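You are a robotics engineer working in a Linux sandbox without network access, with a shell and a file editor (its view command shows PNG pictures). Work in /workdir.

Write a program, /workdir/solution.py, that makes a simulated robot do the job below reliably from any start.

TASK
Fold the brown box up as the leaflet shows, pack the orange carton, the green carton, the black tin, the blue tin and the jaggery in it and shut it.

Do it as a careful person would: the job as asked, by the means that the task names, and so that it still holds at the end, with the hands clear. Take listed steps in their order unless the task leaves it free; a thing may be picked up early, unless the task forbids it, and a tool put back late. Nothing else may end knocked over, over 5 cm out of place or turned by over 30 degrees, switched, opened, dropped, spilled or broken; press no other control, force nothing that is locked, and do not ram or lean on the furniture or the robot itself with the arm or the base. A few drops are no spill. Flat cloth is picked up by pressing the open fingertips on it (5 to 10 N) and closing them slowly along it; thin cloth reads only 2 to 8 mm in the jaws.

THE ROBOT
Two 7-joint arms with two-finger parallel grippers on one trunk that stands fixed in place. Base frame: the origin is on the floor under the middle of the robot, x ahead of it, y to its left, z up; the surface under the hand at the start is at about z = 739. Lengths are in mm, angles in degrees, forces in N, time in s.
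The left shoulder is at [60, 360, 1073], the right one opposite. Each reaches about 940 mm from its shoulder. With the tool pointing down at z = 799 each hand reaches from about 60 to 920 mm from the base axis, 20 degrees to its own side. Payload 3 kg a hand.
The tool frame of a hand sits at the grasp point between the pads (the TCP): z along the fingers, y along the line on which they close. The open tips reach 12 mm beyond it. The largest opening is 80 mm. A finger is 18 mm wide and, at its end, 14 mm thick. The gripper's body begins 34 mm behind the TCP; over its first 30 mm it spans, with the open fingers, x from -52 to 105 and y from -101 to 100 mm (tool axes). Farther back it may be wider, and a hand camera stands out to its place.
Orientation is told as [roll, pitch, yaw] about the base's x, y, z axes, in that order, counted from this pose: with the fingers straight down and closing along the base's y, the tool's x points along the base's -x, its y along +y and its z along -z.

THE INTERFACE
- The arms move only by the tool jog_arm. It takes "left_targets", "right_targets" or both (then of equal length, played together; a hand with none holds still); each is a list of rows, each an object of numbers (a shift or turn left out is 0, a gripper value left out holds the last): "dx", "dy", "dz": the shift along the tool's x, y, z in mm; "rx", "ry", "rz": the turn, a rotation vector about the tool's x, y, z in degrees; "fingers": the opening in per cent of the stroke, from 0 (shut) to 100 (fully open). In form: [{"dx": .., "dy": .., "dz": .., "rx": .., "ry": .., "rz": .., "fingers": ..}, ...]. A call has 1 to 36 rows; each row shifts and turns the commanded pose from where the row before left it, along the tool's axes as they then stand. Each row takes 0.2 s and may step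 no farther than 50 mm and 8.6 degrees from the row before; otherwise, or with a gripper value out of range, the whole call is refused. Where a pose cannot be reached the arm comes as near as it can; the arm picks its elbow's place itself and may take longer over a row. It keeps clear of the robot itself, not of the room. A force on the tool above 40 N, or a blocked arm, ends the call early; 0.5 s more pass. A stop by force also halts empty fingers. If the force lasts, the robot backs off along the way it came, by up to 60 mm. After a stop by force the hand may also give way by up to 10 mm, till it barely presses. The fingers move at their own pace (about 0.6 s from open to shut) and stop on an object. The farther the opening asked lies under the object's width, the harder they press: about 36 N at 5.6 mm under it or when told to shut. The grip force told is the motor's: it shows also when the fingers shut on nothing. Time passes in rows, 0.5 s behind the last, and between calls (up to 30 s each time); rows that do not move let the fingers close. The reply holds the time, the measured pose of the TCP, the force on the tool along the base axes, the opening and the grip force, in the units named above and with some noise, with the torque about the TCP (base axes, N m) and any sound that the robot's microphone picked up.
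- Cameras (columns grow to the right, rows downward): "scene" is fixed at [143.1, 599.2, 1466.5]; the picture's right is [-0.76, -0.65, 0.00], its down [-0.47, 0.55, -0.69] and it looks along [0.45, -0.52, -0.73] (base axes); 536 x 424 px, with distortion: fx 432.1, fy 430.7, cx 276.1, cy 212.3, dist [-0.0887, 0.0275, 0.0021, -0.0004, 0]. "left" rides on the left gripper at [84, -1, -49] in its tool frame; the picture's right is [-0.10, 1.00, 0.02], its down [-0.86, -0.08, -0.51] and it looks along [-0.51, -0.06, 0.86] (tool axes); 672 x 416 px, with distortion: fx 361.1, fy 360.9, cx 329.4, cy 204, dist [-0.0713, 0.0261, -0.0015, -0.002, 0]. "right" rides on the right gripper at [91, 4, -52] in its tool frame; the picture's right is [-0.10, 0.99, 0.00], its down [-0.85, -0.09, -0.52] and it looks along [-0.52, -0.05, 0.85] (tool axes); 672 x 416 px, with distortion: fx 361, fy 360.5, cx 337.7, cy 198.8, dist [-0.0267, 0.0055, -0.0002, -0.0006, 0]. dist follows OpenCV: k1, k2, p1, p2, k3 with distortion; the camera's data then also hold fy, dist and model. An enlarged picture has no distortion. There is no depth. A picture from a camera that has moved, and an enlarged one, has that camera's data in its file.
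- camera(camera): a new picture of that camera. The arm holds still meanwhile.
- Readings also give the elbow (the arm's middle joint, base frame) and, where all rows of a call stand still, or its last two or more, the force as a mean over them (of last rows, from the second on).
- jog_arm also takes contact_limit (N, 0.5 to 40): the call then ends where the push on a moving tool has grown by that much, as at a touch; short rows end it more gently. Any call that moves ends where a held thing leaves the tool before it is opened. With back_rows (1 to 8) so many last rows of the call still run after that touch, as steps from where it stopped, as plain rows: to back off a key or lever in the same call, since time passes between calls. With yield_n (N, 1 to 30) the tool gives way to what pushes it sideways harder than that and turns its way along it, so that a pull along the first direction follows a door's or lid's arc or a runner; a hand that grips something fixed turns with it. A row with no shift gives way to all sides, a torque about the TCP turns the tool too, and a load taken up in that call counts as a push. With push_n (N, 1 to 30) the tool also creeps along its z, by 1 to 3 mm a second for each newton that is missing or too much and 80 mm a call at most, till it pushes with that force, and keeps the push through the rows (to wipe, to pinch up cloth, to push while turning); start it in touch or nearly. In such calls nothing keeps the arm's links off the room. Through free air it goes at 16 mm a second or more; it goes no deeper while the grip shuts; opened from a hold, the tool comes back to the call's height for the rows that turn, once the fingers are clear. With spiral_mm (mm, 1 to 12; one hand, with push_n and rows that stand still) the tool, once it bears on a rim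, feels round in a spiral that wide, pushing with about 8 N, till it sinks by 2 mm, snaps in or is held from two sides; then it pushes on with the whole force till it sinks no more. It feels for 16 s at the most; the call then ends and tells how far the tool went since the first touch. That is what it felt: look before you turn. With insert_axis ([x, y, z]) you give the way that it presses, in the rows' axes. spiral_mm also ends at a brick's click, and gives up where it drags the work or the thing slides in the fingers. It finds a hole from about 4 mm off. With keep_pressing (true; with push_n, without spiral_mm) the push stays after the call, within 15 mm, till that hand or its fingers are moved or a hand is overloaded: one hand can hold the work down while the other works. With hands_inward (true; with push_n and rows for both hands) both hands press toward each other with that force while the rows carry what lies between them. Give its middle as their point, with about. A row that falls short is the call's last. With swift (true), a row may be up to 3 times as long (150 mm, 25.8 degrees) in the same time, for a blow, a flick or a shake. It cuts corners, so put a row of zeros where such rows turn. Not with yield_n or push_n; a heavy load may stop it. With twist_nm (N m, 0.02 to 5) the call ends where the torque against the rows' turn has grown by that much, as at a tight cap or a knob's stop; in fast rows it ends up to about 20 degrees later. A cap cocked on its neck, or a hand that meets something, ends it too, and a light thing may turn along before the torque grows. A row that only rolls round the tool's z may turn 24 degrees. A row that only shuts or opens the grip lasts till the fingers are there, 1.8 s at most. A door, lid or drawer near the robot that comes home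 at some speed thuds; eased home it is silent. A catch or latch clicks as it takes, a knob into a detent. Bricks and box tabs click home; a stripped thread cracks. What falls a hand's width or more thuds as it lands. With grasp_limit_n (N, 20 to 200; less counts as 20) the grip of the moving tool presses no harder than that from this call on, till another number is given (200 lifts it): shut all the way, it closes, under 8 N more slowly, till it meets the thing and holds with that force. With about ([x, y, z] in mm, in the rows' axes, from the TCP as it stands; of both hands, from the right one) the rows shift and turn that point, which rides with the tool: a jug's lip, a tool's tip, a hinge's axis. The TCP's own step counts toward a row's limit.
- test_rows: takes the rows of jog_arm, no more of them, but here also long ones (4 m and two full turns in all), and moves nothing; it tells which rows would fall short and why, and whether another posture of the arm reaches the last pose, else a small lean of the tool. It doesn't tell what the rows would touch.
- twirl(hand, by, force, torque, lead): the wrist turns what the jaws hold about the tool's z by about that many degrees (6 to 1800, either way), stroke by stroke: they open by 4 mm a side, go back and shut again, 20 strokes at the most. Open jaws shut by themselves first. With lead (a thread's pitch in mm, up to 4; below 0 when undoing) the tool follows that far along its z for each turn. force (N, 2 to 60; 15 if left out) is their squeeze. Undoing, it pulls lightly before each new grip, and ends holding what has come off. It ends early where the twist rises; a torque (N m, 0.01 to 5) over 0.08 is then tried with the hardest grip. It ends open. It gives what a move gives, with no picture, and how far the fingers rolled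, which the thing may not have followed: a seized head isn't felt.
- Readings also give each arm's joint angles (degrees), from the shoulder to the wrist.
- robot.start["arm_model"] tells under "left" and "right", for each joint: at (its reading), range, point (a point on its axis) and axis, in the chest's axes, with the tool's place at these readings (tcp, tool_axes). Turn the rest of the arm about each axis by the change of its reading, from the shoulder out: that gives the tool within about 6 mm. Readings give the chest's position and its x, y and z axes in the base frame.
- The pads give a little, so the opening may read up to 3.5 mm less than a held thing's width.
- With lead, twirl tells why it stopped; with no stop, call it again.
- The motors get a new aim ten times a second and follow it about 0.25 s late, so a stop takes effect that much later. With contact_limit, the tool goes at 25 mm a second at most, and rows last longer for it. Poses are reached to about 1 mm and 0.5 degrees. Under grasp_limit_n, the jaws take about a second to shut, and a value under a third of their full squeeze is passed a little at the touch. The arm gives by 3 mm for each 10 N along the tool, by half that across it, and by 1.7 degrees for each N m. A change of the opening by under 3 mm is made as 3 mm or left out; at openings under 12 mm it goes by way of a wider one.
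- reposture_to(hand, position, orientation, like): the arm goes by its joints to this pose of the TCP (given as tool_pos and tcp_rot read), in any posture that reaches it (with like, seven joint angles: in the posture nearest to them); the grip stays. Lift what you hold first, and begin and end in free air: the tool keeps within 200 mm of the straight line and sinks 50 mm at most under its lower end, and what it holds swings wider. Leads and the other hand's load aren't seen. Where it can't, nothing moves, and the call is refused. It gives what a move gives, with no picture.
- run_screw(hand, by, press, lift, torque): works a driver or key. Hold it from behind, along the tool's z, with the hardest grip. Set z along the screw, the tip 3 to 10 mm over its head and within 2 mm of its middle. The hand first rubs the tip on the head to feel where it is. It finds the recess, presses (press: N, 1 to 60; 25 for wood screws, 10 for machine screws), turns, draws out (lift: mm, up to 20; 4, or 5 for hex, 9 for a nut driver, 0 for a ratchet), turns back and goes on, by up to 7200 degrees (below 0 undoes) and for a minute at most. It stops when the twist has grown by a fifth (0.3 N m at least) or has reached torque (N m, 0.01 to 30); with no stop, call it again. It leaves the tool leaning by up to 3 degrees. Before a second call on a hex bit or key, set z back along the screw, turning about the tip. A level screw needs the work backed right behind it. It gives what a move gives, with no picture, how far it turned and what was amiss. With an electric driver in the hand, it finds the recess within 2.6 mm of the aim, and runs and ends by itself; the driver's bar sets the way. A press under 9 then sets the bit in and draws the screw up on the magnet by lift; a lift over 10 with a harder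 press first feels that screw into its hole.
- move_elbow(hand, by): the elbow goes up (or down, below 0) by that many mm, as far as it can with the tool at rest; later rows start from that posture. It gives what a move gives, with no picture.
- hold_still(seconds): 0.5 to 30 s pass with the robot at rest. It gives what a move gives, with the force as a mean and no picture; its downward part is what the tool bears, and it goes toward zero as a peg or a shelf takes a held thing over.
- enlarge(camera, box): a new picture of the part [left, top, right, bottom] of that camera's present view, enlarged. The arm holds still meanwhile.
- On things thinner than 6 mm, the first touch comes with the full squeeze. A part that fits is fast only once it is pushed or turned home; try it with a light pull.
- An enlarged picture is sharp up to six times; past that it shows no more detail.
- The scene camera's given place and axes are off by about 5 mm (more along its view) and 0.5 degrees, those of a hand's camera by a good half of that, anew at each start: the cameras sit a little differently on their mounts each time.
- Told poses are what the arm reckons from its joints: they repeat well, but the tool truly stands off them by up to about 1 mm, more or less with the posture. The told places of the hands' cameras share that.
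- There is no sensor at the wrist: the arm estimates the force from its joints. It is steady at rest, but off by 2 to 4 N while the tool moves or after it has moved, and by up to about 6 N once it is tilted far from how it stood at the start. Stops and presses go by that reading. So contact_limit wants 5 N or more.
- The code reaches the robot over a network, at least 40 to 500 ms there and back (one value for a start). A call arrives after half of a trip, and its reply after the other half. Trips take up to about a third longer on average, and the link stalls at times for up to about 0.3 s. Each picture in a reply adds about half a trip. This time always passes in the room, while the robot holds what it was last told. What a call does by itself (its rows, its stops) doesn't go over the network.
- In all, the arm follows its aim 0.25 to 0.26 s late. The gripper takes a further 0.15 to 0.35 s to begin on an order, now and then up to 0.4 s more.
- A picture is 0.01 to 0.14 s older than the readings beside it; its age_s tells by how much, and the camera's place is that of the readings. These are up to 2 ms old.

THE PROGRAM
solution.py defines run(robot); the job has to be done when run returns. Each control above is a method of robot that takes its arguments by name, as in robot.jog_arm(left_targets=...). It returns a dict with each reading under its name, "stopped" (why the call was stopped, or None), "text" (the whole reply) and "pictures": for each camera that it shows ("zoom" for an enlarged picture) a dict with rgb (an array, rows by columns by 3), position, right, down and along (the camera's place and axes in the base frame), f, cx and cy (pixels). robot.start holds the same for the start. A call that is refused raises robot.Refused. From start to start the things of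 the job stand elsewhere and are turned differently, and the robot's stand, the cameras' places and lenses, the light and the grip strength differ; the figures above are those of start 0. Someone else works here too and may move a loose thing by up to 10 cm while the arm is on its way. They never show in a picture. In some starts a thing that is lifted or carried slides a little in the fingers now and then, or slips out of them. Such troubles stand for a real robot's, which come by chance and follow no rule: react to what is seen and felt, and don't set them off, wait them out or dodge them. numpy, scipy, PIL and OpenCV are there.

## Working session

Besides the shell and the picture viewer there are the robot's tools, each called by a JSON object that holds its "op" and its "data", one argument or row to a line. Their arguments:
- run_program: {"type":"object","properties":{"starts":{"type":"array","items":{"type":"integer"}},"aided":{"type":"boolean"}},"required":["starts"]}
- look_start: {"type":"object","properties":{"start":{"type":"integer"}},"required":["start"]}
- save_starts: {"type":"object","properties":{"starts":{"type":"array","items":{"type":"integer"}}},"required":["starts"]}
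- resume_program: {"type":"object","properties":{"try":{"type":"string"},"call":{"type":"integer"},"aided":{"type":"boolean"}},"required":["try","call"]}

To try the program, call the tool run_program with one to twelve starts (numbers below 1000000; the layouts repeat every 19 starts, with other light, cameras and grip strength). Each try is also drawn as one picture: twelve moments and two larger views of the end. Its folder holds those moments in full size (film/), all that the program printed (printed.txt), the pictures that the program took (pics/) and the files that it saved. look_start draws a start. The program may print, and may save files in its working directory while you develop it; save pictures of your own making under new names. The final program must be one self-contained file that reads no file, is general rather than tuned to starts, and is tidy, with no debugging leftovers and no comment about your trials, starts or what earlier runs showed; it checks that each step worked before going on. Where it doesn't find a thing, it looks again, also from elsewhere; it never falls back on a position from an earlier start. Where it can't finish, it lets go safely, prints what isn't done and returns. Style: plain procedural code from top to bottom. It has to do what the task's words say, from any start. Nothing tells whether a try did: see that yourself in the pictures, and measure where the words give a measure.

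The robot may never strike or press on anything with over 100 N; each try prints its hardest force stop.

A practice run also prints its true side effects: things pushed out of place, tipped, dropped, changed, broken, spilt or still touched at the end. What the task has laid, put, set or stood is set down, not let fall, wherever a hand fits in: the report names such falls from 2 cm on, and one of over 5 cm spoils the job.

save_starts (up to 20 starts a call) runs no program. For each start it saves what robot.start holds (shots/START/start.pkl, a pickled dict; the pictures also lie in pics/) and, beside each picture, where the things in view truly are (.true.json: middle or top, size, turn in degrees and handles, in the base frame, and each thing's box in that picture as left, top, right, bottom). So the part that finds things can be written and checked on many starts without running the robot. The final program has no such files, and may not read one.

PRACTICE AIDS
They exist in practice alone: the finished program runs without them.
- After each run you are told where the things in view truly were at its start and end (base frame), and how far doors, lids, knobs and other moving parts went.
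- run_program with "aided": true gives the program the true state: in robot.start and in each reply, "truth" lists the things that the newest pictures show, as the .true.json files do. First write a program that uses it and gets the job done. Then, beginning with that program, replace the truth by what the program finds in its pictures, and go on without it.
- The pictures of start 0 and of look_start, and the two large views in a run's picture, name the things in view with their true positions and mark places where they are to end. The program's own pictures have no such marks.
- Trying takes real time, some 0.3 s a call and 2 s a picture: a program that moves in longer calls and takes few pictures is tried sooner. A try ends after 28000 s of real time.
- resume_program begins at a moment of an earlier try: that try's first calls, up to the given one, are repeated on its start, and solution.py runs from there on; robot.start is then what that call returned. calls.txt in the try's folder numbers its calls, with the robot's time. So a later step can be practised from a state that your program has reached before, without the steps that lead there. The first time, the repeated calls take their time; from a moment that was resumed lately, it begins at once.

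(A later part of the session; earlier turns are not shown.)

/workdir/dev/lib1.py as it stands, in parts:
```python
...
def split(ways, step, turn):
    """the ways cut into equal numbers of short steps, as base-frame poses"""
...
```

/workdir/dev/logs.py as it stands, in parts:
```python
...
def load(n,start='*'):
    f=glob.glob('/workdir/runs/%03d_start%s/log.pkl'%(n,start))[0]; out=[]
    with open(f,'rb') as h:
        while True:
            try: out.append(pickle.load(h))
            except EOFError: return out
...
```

{"op": "run_program", "data": {
  "starts": [80,84,85,86,87,88,90,91,92,93,94]
}}

```text
start 80: the program ran to its end; ended at 1091 s after 515 calls; force stops 0; side effects: none; picture: runs/096_start80/film.png
truly, at the start (base frame, mm): brown box middle [598.0, 171.0, 751.0], turned 26.0 degrees; orange carton middle [561.0, -263.0, 769.0], turned -28.0 degrees; brown box inside top [598.0, 173.0, 753.0], turned 26.0 degrees; green carton middle [633.0, -197.0, 769.0], turned -103.0 degrees; black tin middle [559.0, -141.0, 768.0], turned -98.0 degrees; blue tin middle [492.0, -206.0, 768.0], turned 117.0 degrees; jaggery middle [485.0, -113.0, 768.0], turned 13.0 degrees; brown box right side middle [703.0, 222.0, 751.0], turned to 0.0 degrees (shut 90.0, open 0.0); brown box back wall middle [553.0, 265.0, 751.0], turned to -0.0 degrees (shut 90.0, open 0.0); brown box right back ear middle [658.0, 315.0, 751.0], turned to 0.0 degrees (shut 90.0, open 0.0); brown box front wall middle [644.0, 77.0, 751.0], turned to -0.0 degrees (shut 90.0, open 0.0); brown box right front ear middle [749.0, 128.0, 751.0], turned to -0.0 degrees (shut 90.0, open 0.0); brown box wall top middle [656.0, 52.0, 751.0], turned to -0.0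 degrees (shut 90.0, open 0.0); brown box left side middle [493.0, 120.0, 751.0], turned to 0.0 degrees (shut 90.0, open 0.0); brown box inner wall middle [668.0, 27.0, 751.0], turned to -0.0 degrees (shut 90.0, open 0.0); brown box left back ear middle [448.0, 214.0, 751.0], turned to 0.0 degrees (shut 90.0, open 0.0)
truly, at the end (base frame, mm): brown box right lid wing middle [489.0, 73.0, 782.0], turned to 97.9 degrees (shut 90.0, open 0.0); brown box left lid wing middle [439.0, 234.0, 782.0], turned to 97.9 degrees (shut 90.0, open 0.0); brown box right side middle [487.0, 65.0, 777.0], turned to 90.7 degrees (shut 90.0, open 0.0); brown box left side middle [433.0, 239.0, 777.0], turned to 91.0 degrees (shut 90.0, open 0.0); brown box lid middle [467.0, 155.0, 801.0], turned to 92.9 degrees (shut 90.0, open 0.0); brown box back wall middle [537.0, 176.0, 777.0], turned to 87.5 degrees (shut 90.0, open 0.0); brown box wall top middle [387.0, 130.0, 802.0], turned to 83.5 degrees (shut 90.0, open 0.0); brown box lid flap middle [395.0, 132.0, 780.0], turned to 86.8 degrees (shut 90.0, open 0.0); brown box inner wall middle [391.0, 131.0, 778.0], turned to 95.7 degrees (shut 90.0, open 0.0); brown box front wall middle [384.0, 129.0, 777.0], turned to 89.5 degrees (shut 90.0, open 0.0); remedy board middle [543.0, -174.0, 754.0], turned -145.0 degrees
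truly, parts that move: brown box right side turns from 90 (shut) to 0 (open) degrees: 0 at the start, 0 to 154.1 on the way, 90.7 at the end; brown box back wall turns from 90 (shut) to 0 (open) degrees: -0 at the start, -2 to 90.6 on the way, 87.5 at the end; brown box right back ear turns from 90 (shut) to 0 (open) degrees: 0 at the start, -56.6 to 158.4 on the way, 89.5 at the end; brown box front wall turns from 90 (shut) to 0 (open) degrees: -0 at the start, -0.1 to 90.7 on the way, 89.5 at the end; brown box right front ear turns from 90 (shut) to 0 (open) degrees: -0 at the start, -56.6 to 154.8 on the way, 89.6 at the end; brown box wall top turns from 90 (shut) to 0 (open) degrees: -0 at the start, -0 to 98.4 on the way, 83.5 at the end; brown box left side turns from 90 (shut) to 0 (open) degrees: 0 at the start, 0 to 155.5 on the way, 91 at the end; brown box inner wall turns from 90 (shut) to 0 (open) degrees: -0 at the start, -0 to 108.9 on the way, 95.7 at the end
The box is folded, packed and shut.

start 84: the program ran to its end; ended at 964 s after 414 calls; force stops 0; side effects: none; picture: runs/096_start84/film.png
truly, at the start (base frame, mm): brown box middle [629.0, 204.0, 747.0], turned -61.0 degrees; orange carton middle [533.0, -94.0, 764.0], turned -177.0 degrees; brown box inside top [630.0, 205.0, 749.0], turned -61.0 degrees; green carton middle [544.0, -178.0, 764.0], turned -9.0 degrees; black tin middle [625.0, -191.0, 764.0], turned -55.0 degrees; blue tin middle [614.0, -111.0, 764.0], turned -180.0 degrees; jaggery middle [682.0, -146.0, 764.0], turned 78.0 degrees; brown box left side middle [572.0, 306.0, 747.0], turned to 0.0 degrees (shut 90.0, open 0.0); brown box left back ear middle [663.0, 357.0, 747.0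], turned to 0.0 degrees (shut 90.0, open 0.0); brown box left front ear middle [480.0, 255.0, 747.0], turned to -0.0 degrees (shut 90.0, open 0.0); brown box back wall middle [720.0, 255.0, 747.0], turned to -0.0 degrees (shut 90.0, open 0.0); brown box front wall middle [537.0, 154.0, 747.0], turned to -0.0 degrees (shut 90.0, open 0.0); brown box wall top middle [513.0, 140.0, 747.0], turned to -0.0 degrees (shut 90.0, open 0.0); brown box left lid wing middle [757.0, 398.0, 747.0], turned to 0.0 degrees (shut 90.0, open 0.0); brown box inner wall middle [488.0, 126.0, 747.0], turned to -0.0 degrees (shut 90.0, open 0.0); brown box lid middle [806.0, 303.0, 747.0], turned to 0.0 degrees (shut 90.0, open 0.0)
truly, at the end (base frame, mm): brown box middle [502.0, 154.0, 747.0], turned -77.0 degrees; orange carton middle [534.0, -90.0, 764.0], turned -173.0 degrees; brown box inside top [503.0, 154.0, 749.0], turned -77.0 degrees; green carton middle [544.0, -177.0, 764.0], turned -9.0 degrees; black tin middle [578.0, -132.0, 764.0], turned -63.0 degrees; blue tin middle [615.0, -111.0, 764.0], turned -180.0 degrees; jaggery middle [682.0, -146.0, 764.0], turned 78.0 degrees; remedy board middle [608.0, -131.0, 750.0], turned 95.0 degrees; brown box right side middle [523.0, 65.0, 772.0], turned to 90.8 degrees (shut 90.0, open 0.0); brown box right lid wing middle [679.0, 109.0, 845.0], turned to 97.1 degrees (shut 90.0, open 0.0); brown box right back ear middle [588.0, 109.0, 772.0], turned to 93.9 degrees (shut 90.0, open 0.0); brown box left lid wing middle [639.0, 275.0, 846.0], turned to 93.0 degrees (shut 90.0, open 0.0); brown box left side middle [480.0, 242.0, 772.0], turned to 90.6 degrees (shut 90.0, open 0.0); brown box left back ear middle [559.0,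 232.0, 772.0], turned to 93.8 degrees (shut 90.0, open 0.0); brown box wall top middle [428.0, 136.0, 798.0], turned to 82.6 degrees (shut 90.0, open 0.0); brown box inner wall middle [431.0, 137.0, 773.0], turned to 96.5 degrees (shut 90.0, open 0.0)
truly, parts that move: brown box left side turns from 90 (shut) to 0 (open) degrees: 0 at the start, 0 to 155.1 on the way, 90.6 at the end; brown box left back ear turns from 90 (shut) to 0 (open) degrees: 0 at the start, -60.1 to 158.6 on the way, 93.8 at the end; brown box left front ear turns from 90 (shut) to 0 (open) degrees: -0 at the start, -60.2 to 156.5 on the way, 89.6 at the end; brown box back wall turns from 90 (shut) to 0 (open) degrees: -0 at the start, -2 to 75.1 on the way, 41.2 at the end; brown box front wall turns from 90 (shut) to 0 (open) degrees: -0 at the start, -0 to 90.6 on the way, 89.5 at the end; brown box wall top turns from 90 (shut) to 0 (open) degrees: -0 at the start, -0.2 to 98.3 on the way, 82.6 at the end; brown box left lid wing turns from 90 (shut) to 0 (open) degrees: 0 at the start, -0.1 to 162.8 on the way, 93 at the end; brown box inner wall turns from 90 (shut) to 0 (open) degrees: -0 at the start, -0 to 108.9 on the way, 96.5 at the end
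Not done: packing, shutting (the black tin does not go into its place).

start 85: the program ran to its end; ended at 973 s after 511 calls; force stops 0; side effects: none; picture: runs/096_start85/film.png
truly, at the start (base frame, mm): brown box middle [524.0, 252.0, 750.0], turned 5.0 degrees; orange carton middle [645.0, -177.0, 766.0], turned 151.0 degrees; brown box inside top [524.0, 253.0, 752.0], turned 5.0 degrees; green carton middle [691.0, -114.0, 766.0], turned -116.0 degrees; black tin middle [635.0, -76.0, 767.0], turned 71.0 degrees; blue tin middle [574.0, -144.0, 767.0], turned -73.0 degrees; jaggery middle [549.0, -17.0, 767.0], turned -88.0 degrees; brown box right back ear middle [632.0, 364.0, 750.0], turned to 0.0 degrees (shut 90.0, open 0.0); brown box right side middle [641.0, 261.0, 750.0], turned to 0.0 degrees (shut 90.0, open 0.0); brown box back wall middle [516.0, 355.0, 750.0], turned to -0.0 degrees (shut 90.0, open 0.0); red tray middle [699.0, -470.0, 759.0], turned -116.0 degrees; yellow towel middle [447.0, -488.0, 769.0], its own corners [[484.0, -593.0, 750.0], [526.0, -532.0, 763.0], [376.0, -371.0, 750.0], [486.0, -558.0, 792.0]], 18% lying open; brown box right lid wing middle [614.0, 466.0, 750.0], turned to 0.0 degrees (shut 90.0, open 0.0); brown box right front ear middle [649.0, 156.0, 750.0], turned to -0.0 degrees (shut 90.0, open 0.0); brown box lid middle [508.0, 454.0, 750.0], turned to 0.0 degrees (shut 90.0, open 0.0); brown box front wall middle [533.0, 148.0, 750.0], turned to -0.0 degrees (shut 90.0, open 0.0)
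truly, at the end (base frame, mm): brown box right lid wing middle [451.0, 88.0, 780.0], turned to 91.7 degrees (shut 90.0, open 0.0); brown box left lid wing middle [408.0, 255.0, 780.0], turned to 92.7 degrees (shut 90.0, open 0.0); brown box right side middle [448.0, 83.0, 775.0], turned to 90.7 degrees (shut 90.0, open 0.0); brown box left side middle [402.0, 259.0, 775.0], turned to 90.4 degrees (shut 90.0, open 0.0); brown box lid middle [432.0, 173.0, 800.0], turned to 92.9 degrees (shut 90.0, open 0.0); brown box back wall middle [503.0, 191.0, 775.0], turned to 87.5 degrees (shut 90.0, open 0.0); brown box wall top middle [352.0, 152.0, 801.0], turned to 84.5 degrees (shut 90.0, open 0.0); brown box lid flap middle [360.0, 154.0, 779.0], turned to 86.8 degrees (shut 90.0, open 0.0); brown box inner wall middle [355.0, 153.0, 776.0], turned to 94.6 degrees (shut 90.0, open 0.0); brown box front wall middle [348.0, 151.0, 775.0], turned to 89.5 degrees (shut 90.0, open 0.0); remedy board middle [619.0, -98.0, 753.0], turned -130.0 degrees
truly, parts that move: brown box right back ear turns from 90 (shut) to 0 (open) degrees: 0 at the start, -58.1 to 160 on the way, 89.5 at the end; brown box right side turns from 90 (shut) to 0 (open) degrees: 0 at the start, 0 to 154.5 on the way, 90.7 at the end; brown box back wall turns from 90 (shut) to 0 (open) degrees: -0 at the start, -2 to 90.6 on the way, 87.5 at the end; brown box right lid wing turns from 90 (shut) to 0 (open) degrees: 0 at the start, 0 to 164.6 on the way, 91.7 at the end; brown box right front ear turns from 90 (shut) to 0 (open) degrees: -0 at the start, -58.1 to 153.9 on the way, 89.6 at the end; brown box lid turns from 90 (shut) to 0 (open) degrees: 0 at the start, -0.2 to 92.9 on the way, 92.9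 at the end; brown box front wall turns from 90 (shut) to 0 (open) degrees: -0 at the start, -0 to 90.6 on the way, 89.5 at the end; brown box left back ear turns from 90 (shut) to 0 (open) degrees: 0 at the start, -65 to 158.7 on the way, 89.5 at the end
The box is folded, packed and shut.

start 86: the program ran to its end; ended at 957 s after 502 calls; force stops 0; side effects: none; picture: runs/096_start86/film.png
truly, at the start (base frame, mm): brown box middle [497.0, 96.0, 742.0], turned -54.0 degrees; orange carton middle [565.0, -157.0, 758.0], turned -22.0 degrees; brown box inside top [498.0, 97.0, 744.0], turned -54.0 degrees; green carton middle [650.0, -213.0, 758.0], turned -37.0 degrees; black tin middle [642.0, -322.0, 758.0], turned 122.0 degrees; blue tin middle [526.0, -292.0, 758.0], turned 32.0 degrees; jaggery middle [550.0, -375.0, 758.0], turned -29.0 degrees; brown box front wall middle [412.0, 35.0, 742.0], turned to -0.0 degrees (shut 90.0, open 0.0); brown box wall top middle [389.0, 19.0, 742.0], turned to -0.0 degrees (shut 90.0, open 0.0); red tray middle [625.0, -614.0, 750.0], turned -86.0 degrees; brown box inner wall middle [367.0, 2.0, 742.0], turned to -0.0 degrees (shut 90.0, open 0.0); remedy board middle [598.0, -275.0, 744.0], turned -16.0 degrees; brown box left front ear middle [344.0, 129.0, 742.0], turned to -0.0 degrees (shut 90.0, open 0.0); yellow towel middle [369.0, -611.0, 761.0], its own corners [[397.0, -719.0, 742.0], [444.0, -662.0, 755.0], [308.0, -488.0, 742.0], [402.0, -684.0, 784.0]], 18% lying open; brown box right front ear middle [480.0, -60.0, 742.0], turned to -0.0 degrees (shut 90.0, open 0.0); brown box left side middle [429.0, 191.0, 742.0], turned to 0.0 degrees (shut 90.0, open 0.0)
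truly, at the end (base frame, mm): brown box right lid wing middle [463.0, 58.0, 772.0], turned to 95.2 degrees (shut 90.0, open 0.0); brown box left lid wing middle [419.0, 223.0, 772.0], turned to 96.2 degrees (shut 90.0, open 0.0); brown box right side middle [461.0, 51.0, 767.0], turned to 90.7 degrees (shut 90.0, open 0.0); brown box left side middle [414.0, 228.0, 767.0], turned to 90.2 degrees (shut 90.0, open 0.0); brown box lid middle [444.0, 141.0, 791.0], turned to 93.5 degrees (shut 90.0, open 0.0); brown box back wall middle [515.0, 160.0, 767.0], turned to 87.6 degrees (shut 90.0, open 0.0); brown box wall top middle [364.0, 120.0, 793.0], turned to 83.9 degrees (shut 90.0, open 0.0); brown box lid flap middle [372.0, 122.0, 769.0], turned to 86.3 degrees (shut 90.0, open 0.0); brown box inner wall middle [367.0, 121.0, 768.0], turned to 95.2 degrees (shut 90.0, open 0.0); brown box front wall middle [361.0, 119.0, 767.0], turned to 89.5 degrees (shut 90.0, open 0.0); remedy leaflet middle [882.0, 79.0, 873.0], turned -94.0 degrees; remedy board middle [598.0, -275.0, 744.0], turned -16.0 degrees
truly, parts that move: brown box front wall turns from 90 (shut) to 0 (open) degrees: -0 at the start, -0.1 to 90.6 on the way, 89.5 at the end; brown box wall top turns from 90 (shut) to 0 (open) degrees: -0 at the start, -0.1 to 98.2 on the way, 83.9 at the end; brown box inner wall turns from 90 (shut) to 0 (open) degrees: -0 at the start, -0 to 109.1 on the way, 95.2 at the end; brown box left front ear turns from 90 (shut) to 0 (open) degrees: -0 at the start, -64.3 to 154.6 on the way, 89.6 at the end; brown box right front ear turns from 90 (shut) to 0 (open) degrees: -0 at the start, -56.9 to 155 on the way, 89.6 at the end; brown box left side turns from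 90 (shut) to 0 (open) degrees: 0 at the start, 0 to 156.6 on the way, 90.2 at the end; brown box left back ear turns from 90 (shut) to 0 (open) degrees: 0 at the start, -64.8 to 157.9 on the way, 89.5 at the end; brown box right side turns from 90 (shut) to 0 (open) degrees: 0 at the start, 0 to 154.2 on the way, 90.7 at the end
The box is folded, packed and shut.

start 87: the program ran to its end; ended at 929 s after 500 calls; force stops 0; side effects: none; picture: runs/096_start87/film.png
truly, at the start (base frame, mm): brown box middle [446.0, 121.0, 742.0], turned -82.0 degrees; orange carton middle [510.0, -310.0, 758.0], turned 173.0 degrees; brown box inside top [447.0, 122.0, 743.0], turned -82.0 degrees; green carton middle [564.0, -244.0, 758.0], turned -41.0 degrees; black tin middle [508.0, -160.0, 758.0], turned -57.0 degrees; blue tin middle [465.0, -233.0, 758.0], turned 94.0 degrees; jaggery middle [438.0, -156.0, 759.0], turned 126.0 degrees; brown box right side middle [463.0, 6.0, 742.0], turned to 0.0 degrees (shut 90.0, open 0.0); brown box back wall middle [549.0, 136.0, 742.0], turned to -0.0 degrees (shut 90.0, open 0.0); brown box right back ear middle [565.0, 21.0, 742.0], turned to 0.0 degrees (shut 90.0, open 0.0); brown box front wall middle [343.0, 106.0, 742.0], turned to -0.0 degrees (shut 90.0, open 0.0); brown box right front ear middle [359.0, -9.0, 742.0], turned to -0.0 degrees (shut 90.0, open 0.0); brown box wall top middle [314.0, 102.0, 742.0], turned to -0.0 degrees (shut 90.0, open 0.0); brown box left side middle [429.0, 237.0, 742.0], turned to 0.0 degrees (shut 90.0, open 0.0); brown box lid middle [647.0, 151.0, 742.0], turned to 0.0 degrees (shut 90.0, open 0.0); brown box left back ear middle [532.0, 252.0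, 742.0], turned to 0.0 degrees (shut 90.0, open 0.0)
truly, at the end (base frame, mm): brown box inside top [475.0, 149.0, 743.0], turned -78.0 degrees; brown box left lid wing middle [459.0, 233.0, 772.0], turned to 96.2 degrees (shut 90.0, open 0.0); brown box right lid wing middle [494.0, 67.0, 772.0], turned to 96.6 degrees (shut 90.0, open 0.0); brown box left side middle [454.0, 238.0, 767.0], turned to 90.4 degrees (shut 90.0, open 0.0); brown box right side middle [492.0, 60.0, 767.0], turned to 90.9 degrees (shut 90.0, open 0.0); brown box lid middle [480.0, 150.0, 791.0], turned to 92.9 degrees (shut 90.0, open 0.0); brown box back wall middle [551.0, 165.0, 767.0], turned to 87.5 degrees (shut 90.0, open 0.0); brown box wall top middle [399.0, 133.0, 792.0], turned to 83.9 degrees (shut 90.0, open 0.0); brown box lid flap middle [407.0, 135.0, 770.0], turned to 86.8 degrees (shut 90.0, open 0.0); brown box inner wall middle [402.0, 134.0, 768.0], turned to 95.2 degrees (shut 90.0, open 0.0); brown box front wall middle [395.0, 132.0, 767.0], turned to 89.5 degrees (shut 90.0, open 0.0); remedy board middle [500.0, -202.0, 744.0], turned -146.0 degrees
truly, parts that move: brown box right side turns from 90 (shut) to 0 (open) degrees: 0 at the start, 0 to 154.3 on the way, 90.9 at the end; brown box back wall turns from 90 (shut) to 0 (open) degrees: -0 at the start, -2 to 90.6 on the way, 87.5 at the end; brown box right back ear turns from 90 (shut) to 0 (open) degrees: 0 at the start, -57.4 to 158.6 on the way, 89.5 at the end; brown box front wall turns from 90 (shut) to 0 (open) degrees: -0 at the start, -0 to 90.7 on the way, 89.5 at the end; brown box right front ear turns from 90 (shut) to 0 (open) degrees: -0 at the start, -57.4 to 154 on the way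, 89.6 at the end; brown box wall top turns from 90 (shut) to 0 (open) degrees: -0 at the start, -0.2 to 98.3 on the way, 83.9 at the end; brown box left side turns from 90 (shut) to 0 (open) degrees: 0 at the start, 0 to 155.4 on the way, 90.4 at the end; brown box lid turns from 90 (shut) to 0 (open) degrees: 0 at the start, 0 to 92.9 on the way, 92.9 at the end
The box is folded, packed and shut.

start 88: the program ran to its end; ended at 957 s after 501 calls; force stops 0; side effects: none; picture: runs/096_start88/film.png
truly, at the start (base frame, mm): brown box middle [377.0, 214.0, 741.0], turned -84.0 degrees; orange carton middle [575.0, -14.0, 757.0], turned 39.0 degrees; brown box inside top [379.0, 214.0, 742.0], turned -84.0 degrees; green carton middle [553.0, -86.0, 757.0], turned -19.0 degrees; black tin middle [678.0, -39.0, 757.0], turned -42.0 degrees; blue tin middle [657.0, -132.0, 757.0], turned 137.0 degrees; jaggery middle [750.0, -61.0, 758.0], turned -63.0 degrees; remedy board middle [652.0, -69.0, 743.0], turned 84.0 degrees; brown box left lid wing middle [572.0, 341.0, 741.0], turned to 0.0 degrees (shut 90.0, open 0.0); brown box lid middle [580.0, 235.0, 741.0], turned to 0.0 degrees (shut 90.0, open 0.0); brown box lid flap middle [674.0, 244.0, 741.0], turned to 0.0 degrees (shut 90.0, open 0.0); brown box left back ear middle [469.0, 341.0, 741.0], turned to 0.0 degrees (shut 90.0, open 0.0); brown box back wall middle [481.0, 225.0, 741.0], turned to -0.0 degrees (shut 90.0, open 0.0); brown box right lid wing middle [594.0, 130.0, 741.0], turned to 0.0 degrees (shut 90.0, open 0.0); brown box right back ear middle [492.0, 109.0, 741.0], turned to 0.0 degrees (shut 90.0, open 0.0); remedy leaflet middle [912.0, 309.0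, 872.0], turned -83.0 degrees
truly, at the end (base frame, mm): brown box left lid wing middle [423.0, 279.0, 772.0], turned to 93.8 degrees (shut 90.0, open 0.0); brown box right lid wing middle [464.0, 113.0, 772.0], turned to 95.1 degrees (shut 90.0, open 0.0); brown box left side middle [418.0, 284.0, 766.0], turned to 90.7 degrees (shut 90.0, open 0.0); brown box right side middle [462.0, 106.0, 766.0], turned to 90.1 degrees (shut 90.0, open 0.0); brown box lid middle [447.0, 197.0, 791.0], turned to 92.5 degrees (shut 90.0, open 0.0); brown box back wall middle [518.0, 214.0, 766.0], turned to 87.5 degrees (shut 90.0, open 0.0); brown box wall top middle [366.0, 177.0, 791.0], turned to 83.1 degrees (shut 90.0, open 0.0); brown box lid flap middle [374.0, 179.0, 770.0], turned to 87.1 degrees (shut 90.0, open 0.0); brown box inner wall middle [370.0, 178.0, 767.0], turned to 96.0 degrees (shut 90.0, open 0.0); brown box front wall middle [363.0, 176.0, 766.0], turned to 89.5 degrees (shut 90.0, open 0.0); remedy board middle [652.0, -69.0, 743.0], turned 84.0 degrees
truly, parts that move: brown box left lid wing turns from 90 (shut) to 0 (open) degrees: 0 at the start, -1.4 to 163.9 on the way, 93.8 at the end; brown box lid turns from 90 (shut) to 0 (open) degrees: 0 at the start, -0.1 to 92.5 on the way, 92.5 at the end; brown box lid flap turns from 90 (shut) to 0 (open) degrees: 0 at the start, 0 to 111.2 on the way, 87.1 at the end; brown box left back ear turns from 90 (shut) to 0 (open) degrees: 0 at the start, -64 to 157.7 on the way, 89.5 at the end; brown box back wall turns from 90 (shut) to 0 (open) degrees: -0 at the start, -19.1 to 90.6 on the way, 87.5 at the end; brown box right lid wing turns from 90 (shut) to 0 (open) degrees: 0 at the start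, -0.3 to 162.3 on the way, 95.1 at the end; brown box right back ear turns from 90 (shut) to 0 (open) degrees: 0 at the start, -58.3 to 159.4 on the way, 89.5 at the end; brown box left side turns from 90 (shut) to 0 (open) degrees: 0 at the start, 0 to 156.3 on the way, 90.7 at the end
The box is folded, packed and shut.

start 90: the program ran to its end; ended at 964 s after 509 calls; force stops 0; side effects: none; picture: runs/096_start90/film.png
truly, at the start (base frame, mm): brown box middle [425.0, 259.0, 732.0], turned -63.0 degrees; orange carton middle [761.0, -77.0, 750.0], turned 134.0 degrees; brown box inside top [427.0, 260.0, 734.0], turned -63.0 degrees; green carton middle [694.0, -167.0, 750.0], turned -170.0 degrees; black tin middle [655.0, -53.0, 750.0], turned -152.0 degrees; blue tin middle [621.0, -155.0, 750.0], turned 123.0 degrees; jaggery middle [575.0, -45.0, 750.0], turned -89.0 degrees; brown box right back ear middle [571.0, 204.0, 732.0], turned to 0.0 degrees (shut 90.0, open 0.0); brown box back wall middle [518.0, 307.0, 732.0], turned to -0.0 degrees (shut 90.0, open 0.0); brown box right lid wing middle [657.0, 260.0, 732.0], turned to 0.0 degrees (shut 90.0, open 0.0); brown box lid middle [606.0, 353.0, 732.0], turned to 0.0 degrees (shut 90.0, open 0.0); brown box right side middle [479.0, 156.0, 732.0], turned to -0.0 degrees (shut 90.0, open 0.0); remedy board middle [655.0, -102.0, 735.0], turned -119.0 degrees; brown box lid flap middle [689.0, 396.0, 732.0], turned to 0.0 degrees (shut 90.0, open 0.0); brown box left back ear middle [464.0, 410.0, 732.0], turned to 0.0 degrees (shut 90.0, open 0.0); brown box left lid wing middle [559.0, 448.0, 732.0], turned to 0.0 degrees (shut 90.0, open 0.0)
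truly, at the end (base frame, mm): brown box left lid wing middle [426.0, 272.0, 763.0], turned to 94.9 degrees (shut 90.0, open 0.0); brown box right lid wing middle [472.0, 108.0, 763.0], turned to 95.8 degrees (shut 90.0, open 0.0); brown box left side middle [421.0, 277.0, 758.0], turned to 90.6 degrees (shut 90.0, open 0.0); brown box right side middle [470.0, 101.0, 758.0], turned to 90.8 degrees (shut 90.0, open 0.0); brown box lid middle [452.0, 191.0, 782.0], turned to 92.8 degrees (shut 90.0, open 0.0); brown box back wall middle [522.0, 211.0, 758.0], turned to 87.5 degrees (shut 90.0, open 0.0); brown box wall top middle [372.0, 168.0, 783.0], turned to 84.0 degrees (shut 90.0, open 0.0); brown box lid flap middle [380.0, 171.0, 761.0], turned to 86.9 degrees (shut 90.0, open 0.0); brown box inner wall middle [376.0, 169.0, 759.0], turned to 95.1 degrees (shut 90.0, open 0.0); brown box front wall middle [369.0, 168.0, 758.0], turned to 89.5 degrees (shut 90.0, open 0.0); remedy board middle [655.0, -102.0, 735.0], turned -119.0 degrees
truly, parts that move: brown box right back ear turns from 90 (shut) to 0 (open) degrees: 0 at the start, -52.9 to 159.6 on the way, 89.5 at the end; brown box back wall turns from 90 (shut) to 0 (open) degrees: -0 at the start, -2 to 90.6 on the way, 87.5 at the end; brown box right lid wing turns from 90 (shut) to 0 (open) degrees: 0 at the start, -0.3 to 166.2 on the way, 95.8 at the end; brown box lid turns from 90 (shut) to 0 (open) degrees: 0 at the start, -0.1 to 92.8 on the way, 92.8 at the end; brown box right side turns from 90 (shut) to 0 (open) degrees: -0 at the start, -0 to 153 on the way, 90.8 at the end; brown box lid flap turns from 90 (shut) to 0 (open) degrees: 0 at the start, 0 to 112.8 on the way, 86.9 at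 the end; brown box left back ear turns from 90 (shut) to 0 (open) degrees: 0 at the start, -65.2 to 157.6 on the way, 89.5 at the end; brown box left lid wing turns from 90 (shut) to 0 (open) degrees: 0 at the start, -0.8 to 165.3 on the way, 94.9 at the end
The box is folded, packed and shut.

start 91: the program ran to its end; ended at 1075 s after 553 calls; force stops 0; side effects: none; picture: runs/096_start91/film.png
truly, at the start (base frame, mm): brown box middle [457.0, 62.0, 732.0], turned -106.0 degrees; orange carton middle [462.0, -252.0, 749.0], turned -150.0 degrees; brown box inside top [459.0, 61.0, 734.0], turned -106.0 degrees; green carton middle [418.0, -323.0, 749.0], turned 167.0 degrees; black tin middle [561.0, -275.0, 748.0], turned -92.0 degrees; blue tin middle [493.0, -362.0, 748.0], turned 62.0 degrees; jaggery middle [605.0, -362.0, 748.0], turned 13.0 degrees; brown box right back ear middle [525.0, -79.0, 732.0], turned to 0.0 degrees (shut 90.0, open 0.0); brown box back wall middle [558.0, 33.0, 732.0], turned to -0.0 degrees (shut 90.0, open 0.0); brown box right side middle [425.0, -50.0, 732.0], turned to 0.0 degrees (shut 90.0, open 0.0); brown box right lid wing middle [626.0, -97.0, 732.0], turned to 0.0 degrees (shut 90.0, open 0.0); brown box lid middle [653.0, 5.0, 732.0], turned to 0.0 degrees (shut 90.0, open 0.0); brown box left back ear middle [589.0, 145.0, 732.0], turned to 0.0 degrees (shut 90.0, open 0.0); brown box left side middle [490.0, 174.0, 732.0], turned to 0.0 degrees (shut 90.0, open 0.0); brown box right front ear middle [324.0, -21.0, 732.0], turned to -0.0 degrees (shut 90.0, open 0.0); brown box front wall middle [357.0, 90.0, 732.0], turned to -0.0 degrees (shut 90.0, open 0.0)
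truly, at the end (base frame, mm): brown box right lid wing middle [484.0, 59.0, 762.0], turned to 98.0 degrees (shut 90.0, open 0.0); brown box left lid wing middle [450.0, 226.0, 762.0], turned to 93.4 degrees (shut 90.0, open 0.0); brown box right side middle [481.0, 52.0, 758.0], turned to 91.0 degrees (shut 90.0, open 0.0); brown box left side middle [445.0, 231.0, 758.0], turned to 90.4 degrees (shut 90.0, open 0.0); brown box lid middle [470.0, 143.0, 781.0], turned to 93.1 degrees (shut 90.0, open 0.0); brown box back wall middle [542.0, 157.0, 758.0], turned to 87.5 degrees (shut 90.0, open 0.0); brown box wall top middle [389.0, 126.0, 783.0], turned to 81.8 degrees (shut 90.0, open 0.0); brown box lid flap middle [397.0, 128.0, 760.0], turned to 86.6 degrees (shut 90.0, open 0.0); brown box inner wall middle [392.0, 127.0, 759.0], turned to 97.3 degrees (shut 90.0, open 0.0); brown box front wall middle [385.0, 125.0, 758.0], turned to 89.5 degrees (shut 90.0, open 0.0); remedy leaflet middle [921.0, 95.0, 864.0], turned -97.0 degrees; remedy board middle [528.0, -332.0, 735.0], turned 59.0 degrees
truly, parts that move: brown box right back ear turns from 90 (shut) to 0 (open) degrees: 0 at the start, -59.2 to 160.4 on the way, 89.5 at the end; brown box back wall turns from 90 (shut) to 0 (open) degrees: -0 at the start, -2 to 90.6 on the way, 87.5 at the end; brown box right side turns from 90 (shut) to 0 (open) degrees: 0 at the start, 0 to 154.9 on the way, 91 at the end; brown box right lid wing turns from 90 (shut) to 0 (open) degrees: 0 at the start, 0 to 165.4 on the way, 98 at the end; brown box lid turns from 90 (shut) to 0 (open) degrees: 0 at the start, 0 to 93.1 on the way, 93.1 at the end; brown box left back ear turns from 90 (shut) to 0 (open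) degrees: 0 at the start, -62.7 to 159.6 on the way, 89.5 at the end; brown box left side turns from 90 (shut) to 0 (open) degrees: 0 at the start, 0 to 155.9 on the way, 90.4 at the end; brown box right front ear turns from 90 (shut) to 0 (open) degrees: -0 at the start, -59.3 to 155.4 on the way, 89.6 at the end
The box is folded, packed and shut.

start 92: the program ran to its end; ended at 1003 s after 510 calls; force stops 0; side effects: none; picture: runs/096_start92/film.png
truly, at the start (base frame, mm): brown box middle [518.0, 111.0, 740.0], turned -86.0 degrees; orange carton middle [744.0, -231.0, 756.0], turned 180.0 degrees; brown box inside top [520.0, 111.0, 742.0], turned -86.0 degrees; green carton middle [721.0, -153.0, 756.0], turned 133.0 degrees; black tin middle [598.0, -153.0, 756.0], turned 74.0 degrees; blue tin middle [646.0, -273.0, 756.0], turned 70.0 degrees; jaggery middle [525.0, -240.0, 757.0], turned -138.0 degrees; brown box left side middle [510.0, 227.0, 740.0], turned to 0.0 degrees (shut 90.0, open 0.0); brown box back wall middle [622.0, 118.0, 740.0], turned to -0.0 degrees (shut 90.0, open 0.0); brown box left back ear middle [613.0, 235.0, 740.0], turned to 0.0 degrees (shut 90.0, open 0.0); remedy board middle [633.0, -220.0, 742.0], turned -79.0 degrees; brown box front wall middle [414.0, 103.0, 740.0], turned to -0.0 degrees (shut 90.0, open 0.0); brown box left front ear middle [405.0, 220.0, 740.0], turned to -0.0 degrees (shut 90.0, open 0.0); brown box wall top middle [386.0, 101.0, 740.0], turned to -0.0 degrees (shut 90.0, open 0.0); brown box right side middle [527.0, -5.0, 740.0], turned to 0.0 degrees (shut 90.0, open 0.0); brown box right back ear middle [630.0, 2.0, 740.0], turned to 0.0 degrees (shut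 90.0, open 0.0)
truly, at the end (base frame, mm): brown box left lid wing middle [460.0, 231.0, 771.0], turned to 95.9 degrees (shut 90.0, open 0.0); brown box right lid wing middle [492.0, 64.0, 771.0], turned to 96.4 degrees (shut 90.0, open 0.0); brown box left side middle [455.0, 236.0, 765.0], turned to 90.6 degrees (shut 90.0, open 0.0); brown box right side middle [489.0, 57.0, 765.0], turned to 90.4 degrees (shut 90.0, open 0.0); brown box lid middle [479.0, 148.0, 790.0], turned to 92.7 degrees (shut 90.0, open 0.0); brown box back wall middle [551.0, 161.0, 765.0], turned to 87.5 degrees (shut 90.0, open 0.0); brown box wall top middle [397.0, 132.0, 791.0], turned to 83.4 degrees (shut 90.0, open 0.0); brown box lid flap middle [405.0, 134.0, 769.0], turned to 87.0 degrees (shut 90.0, open 0.0); brown box inner wall middle [401.0, 133.0, 766.0], turned to 95.7 degrees (shut 90.0, open 0.0); brown box front wall middle [394.0, 132.0, 765.0], turned to 89.5 degrees (shut 90.0, open 0.0); remedy board middle [633.0, -220.0, 742.0], turned -79.0 degrees
truly, parts that move: brown box left side turns from 90 (shut) to 0 (open) degrees: 0 at the start, 0 to 156.3 on the way, 90.6 at the end; brown box back wall turns from 90 (shut) to 0 (open) degrees: -0 at the start, -2 to 90.6 on the way, 87.5 at the end; brown box left back ear turns from 90 (shut) to 0 (open) degrees: 0 at the start, -63.8 to 159.8 on the way, 89.5 at the end; brown box front wall turns from 90 (shut) to 0 (open) degrees: -0 at the start, -0.1 to 90.6 on the way, 89.5 at the end; brown box left front ear turns from 90 (shut) to 0 (open) degrees: -0 at the start, -63.9 to 156.4 on the way, 89.6 at the end; brown box wall top turns from 90 (shut) to 0 (open) degrees: -0 at the start, -0.1 to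 98.4 on the way, 83.4 at the end; brown box right side turns from 90 (shut) to 0 (open) degrees: 0 at the start, 0 to 152.7 on the way, 90.4 at the end; brown box right back ear turns from 90 (shut) to 0 (open) degrees: 0 at the start, -51.8 to 159 on the way, 89.5 at the end
The box is folded, packed and shut.

start 93: the program ran to its end; ended at 1030 s after 517 calls; force stops 0; side effects: none; picture: runs/096_start93/film.png
truly, at the start (base frame, mm): brown box middle [589.0, 204.0, 746.0], turned -102.0 degrees; orange carton middle [617.0, -193.0, 762.0], turned -96.0 degrees; brown box inside top [591.0, 204.0, 747.0], turned -102.0 degrees; green carton middle [539.0, -198.0, 762.0], turned -75.0 degrees; black tin middle [533.0, -90.0, 763.0], turned -23.0 degrees; blue tin middle [625.0, -89.0, 763.0], turned 32.0 degrees; jaggery middle [556.0, -31.0, 763.0], turned 14.0 degrees; brown box front wall middle [487.0, 226.0, 746.0], turned to -0.0 degrees (shut 90.0, open 0.0); brown box wall top middle [460.0, 232.0, 746.0], turned to -0.0 degrees (shut 90.0, open 0.0); brown box inner wall middle [432.0, 238.0, 746.0], turned to -0.0 degrees (shut 90.0, open 0.0); remedy board middle [567.0, -115.0, 748.0], turned -173.0 degrees; brown box left front ear middle [511.0, 340.0, 746.0], turned to -0.0 degrees (shut 90.0, open 0.0); brown box right front ear middle [462.0, 112.0, 746.0], turned to -0.0 degrees (shut 90.0, open 0.0); brown box left side middle [614.0, 319.0, 746.0], turned to 0.0 degrees (shut 90.0, open 0.0); brown box right side middle [565.0, 90.0, 746.0], turned to 0.0 degrees (shut 90.0, open 0.0); brown box back wall middle [691.0, 183.0, 746.0], turned to -0.0 degrees (shut 90.0, open 0.0)
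truly, at the end (base frame, mm): brown box right lid wing middle [537.0, 115.0, 776.0], turned to 92.8 degrees (shut 90.0, open 0.0); brown box left lid wing middle [519.0, 286.0, 776.0], turned to 93.3 degrees (shut 90.0, open 0.0); brown box right side middle [533.0, 109.0, 771.0], turned to 90.4 degrees (shut 90.0, open 0.0); brown box left side middle [515.0, 291.0, 771.0], turned to 90.2 degrees (shut 90.0, open 0.0); brown box lid middle [531.0, 201.0, 795.0], turned to 92.9 degrees (shut 90.0, open 0.0); brown box back wall middle [604.0, 208.0, 771.0], turned to 87.5 degrees (shut 90.0, open 0.0); brown box wall top middle [448.0, 192.0, 796.0], turned to 81.0 degrees (shut 90.0, open 0.0); brown box lid flap middle [457.0, 193.0, 774.0], turned to 86.8 degrees (shut 90.0, open 0.0); brown box inner wall middle [452.0, 193.0, 772.0], turned to 98.1 degrees (shut 90.0, open 0.0); brown box front wall middle [445.0, 192.0, 771.0], turned to 89.5 degrees (shut 90.0, open 0.0); remedy board middle [567.0, -115.0, 748.0], turned -173.0 degrees
truly, parts that move: brown box front wall turns from 90 (shut) to 0 (open) degrees: -0 at the start, -0 to 90.7 on the way, 89.5 at the end; brown box wall top turns from 90 (shut) to 0 (open) degrees: -0 at the start, -0 to 98.2 on the way, 81 at the end; brown box inner wall turns from 90 (shut) to 0 (open) degrees: -0 at the start, -0 to 109.5 on the way, 98.1 at the end; brown box left front ear turns from 90 (shut) to 0 (open) degrees: -0 at the start, -59.1 to 154.1 on the way, 89.6 at the end; brown box right front ear turns from 90 (shut) to 0 (open) degrees: -0 at the start, -56 to 153.9 on the way, 89.6 at the end; brown box left side turns from 90 (shut) to 0 (open) degrees: 0 at the start, 0 to 154.8 on the way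, 90.2 at the end; brown box right side turns from 90 (shut) to 0 (open) degrees: 0 at the start, 0 to 153.9 on the way, 90.4 at the end; brown box back wall turns from 90 (shut) to 0 (open) degrees: -0 at the start, -1.8 to 90.6 on the way, 87.5 at the end
The box is folded, packed and shut.

start 94: the program ran to its end; ended at 985 s after 510 calls; force stops 0; side effects: none; picture: runs/096_start94/film.png
truly, at the start (base frame, mm): brown box middle [446.0, 258.0, 744.0], turned -40.0 degrees; orange carton middle [666.0, -11.0, 760.0], turned -151.0 degrees; brown box inside top [447.0, 259.0, 745.0], turned -40.0 degrees; green carton middle [560.0, -35.0, 760.0], turned -148.0 degrees; black tin middle [569.0, -93.0, 761.0], turned -22.0 degrees; blue tin middle [659.0, -103.0, 761.0], turned -22.0 degrees; jaggery middle [595.0, -201.0, 760.0], turned -45.0 degrees; brown box back wall middle [513.0, 338.0, 744.0], turned to -0.0 degrees (shut 90.0, open 0.0); brown box right side middle [536.0, 183.0, 744.0], turned to 0.0 degrees (shut 90.0, open 0.0); brown box right back ear middle [602.0, 263.0, 744.0], turned to 0.0 degrees (shut 90.0, open 0.0); brown box front wall middle [379.0, 178.0, 744.0], turned to -0.0 degrees (shut 90.0, open 0.0); brown box lid middle [577.0, 414.0, 744.0], turned to 0.0 degrees (shut 90.0, open 0.0); brown box left side middle [357.0, 333.0, 744.0], turned to 0.0 degrees (shut 90.0, open 0.0); brown box left back ear middle [424.0, 412.0, 744.0], turned to 0.0 degrees (shut 90.0, open 0.0); brown box right front ear middle [468.0, 102.0, 744.0], turned to -0.0 degrees (shut 90.0, open 0.0); brown box right lid wing middle [660.0, 348.0, 744.0], turned to 0.0 degrees (shut 90.0, open 0.0)
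truly, at the end (base frame, mm): brown box left lid wing middle [419.0, 264.0, 773.0], turned to 92.7 degrees (shut 90.0, open 0.0); brown box right lid wing middle [469.0, 101.0, 773.0], turned to 95.7 degrees (shut 90.0, open 0.0); brown box left side middle [413.0, 268.0, 769.0], turned to 91.5 degrees (shut 90.0, open 0.0); brown box right side middle [467.0, 94.0, 769.0], turned to 90.6 degrees (shut 90.0, open 0.0); brown box lid middle [447.0, 183.0, 792.0], turned to 93.4 degrees (shut 90.0, open 0.0); brown box back wall middle [517.0, 205.0, 769.0], turned to 87.5 degrees (shut 90.0, open 0.0); brown box wall top middle [367.0, 158.0, 794.0], turned to 82.7 degrees (shut 90.0, open 0.0); brown box lid flap middle [375.0, 161.0, 771.0], turned to 86.3 degrees (shut 90.0, open 0.0); brown box inner wall middle [371.0, 160.0, 770.0], turned to 96.4 degrees (shut 90.0, open 0.0); brown box front wall middle [364.0, 157.0, 769.0], turned to 89.5 degrees (shut 90.0, open 0.0); remedy board middle [623.0, -109.0, 746.0], turned 0.0 degrees
truly, parts that move: brown box back wall turns from 90 (shut) to 0 (open) degrees: -0 at the start, -2 to 90.6 on the way, 87.5 at the end; brown box right side turns from 90 (shut) to 0 (open) degrees: 0 at the start, 0 to 152.3 on the way, 90.6 at the end; brown box right back ear turns from 90 (shut) to 0 (open) degrees: 0 at the start, -50.5 to 159.1 on the way, 89.5 at the end; brown box front wall turns from 90 (shut) to 0 (open) degrees: -0 at the start, -0 to 90.7 on the way, 89.5 at the end; brown box lid turns from 90 (shut) to 0 (open) degrees: 0 at the start, 0 to 93.4 on the way, 93.4 at the end; brown box left side turns from 90 (shut) to 0 (open) degrees: 0 at the start, 0 to 156.6 on the way, 91.5 at the end; brown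 box left back ear turns from 90 (shut) to 0 (open) degrees: 0 at the start, -65 to 159.4 on the way, 89.5 at the end; brown box right front ear turns from 90 (shut) to 0 (open) degrees: -0 at the start, -50.5 to 154.5 on the way, 89.6 at the end
The box is folded, packed and shut.
```

```bash
cd /workdir; cat > dev/packed.py <<'E'
"""the last close picture of the right hand in each try: the packed box before shutting"""
import sys,glob,json,cv2,numpy as np
ims=[]
for d in sorted(sum((glob.glob('/workdir/runs/%s_*'%p) for p in sys.argv[1:]),[])):
    F=sorted(glob.glob(d+'/pics/*_right.json'),key=lambda f:int(f.split('/')[-1].split('_')[0]))
    f=[f for f in F if json.load(open(f))['position'][2]<1000][-1]
    im=cv2.resize(cv2.imread(f[:-4]+'png')[:,90:590],(300,250),interpolation=cv2.INTER_AREA); cv2.putText(im,d.split('/')[-1],(3,243),0,.5,(255,255,255),1); ims.append(im)
ims+=[ims[0]*0]*(-len(ims)%4); cv2.imwrite('/tmp/m.png',np.vstack([np.hstack(ims[k:k+4]) for k in range(0,len(ims),4)]))
E
python dev/packed.py 096 || head -c 600 runs/096_start84/pics/000_right.json
```

```text
(no output)
```

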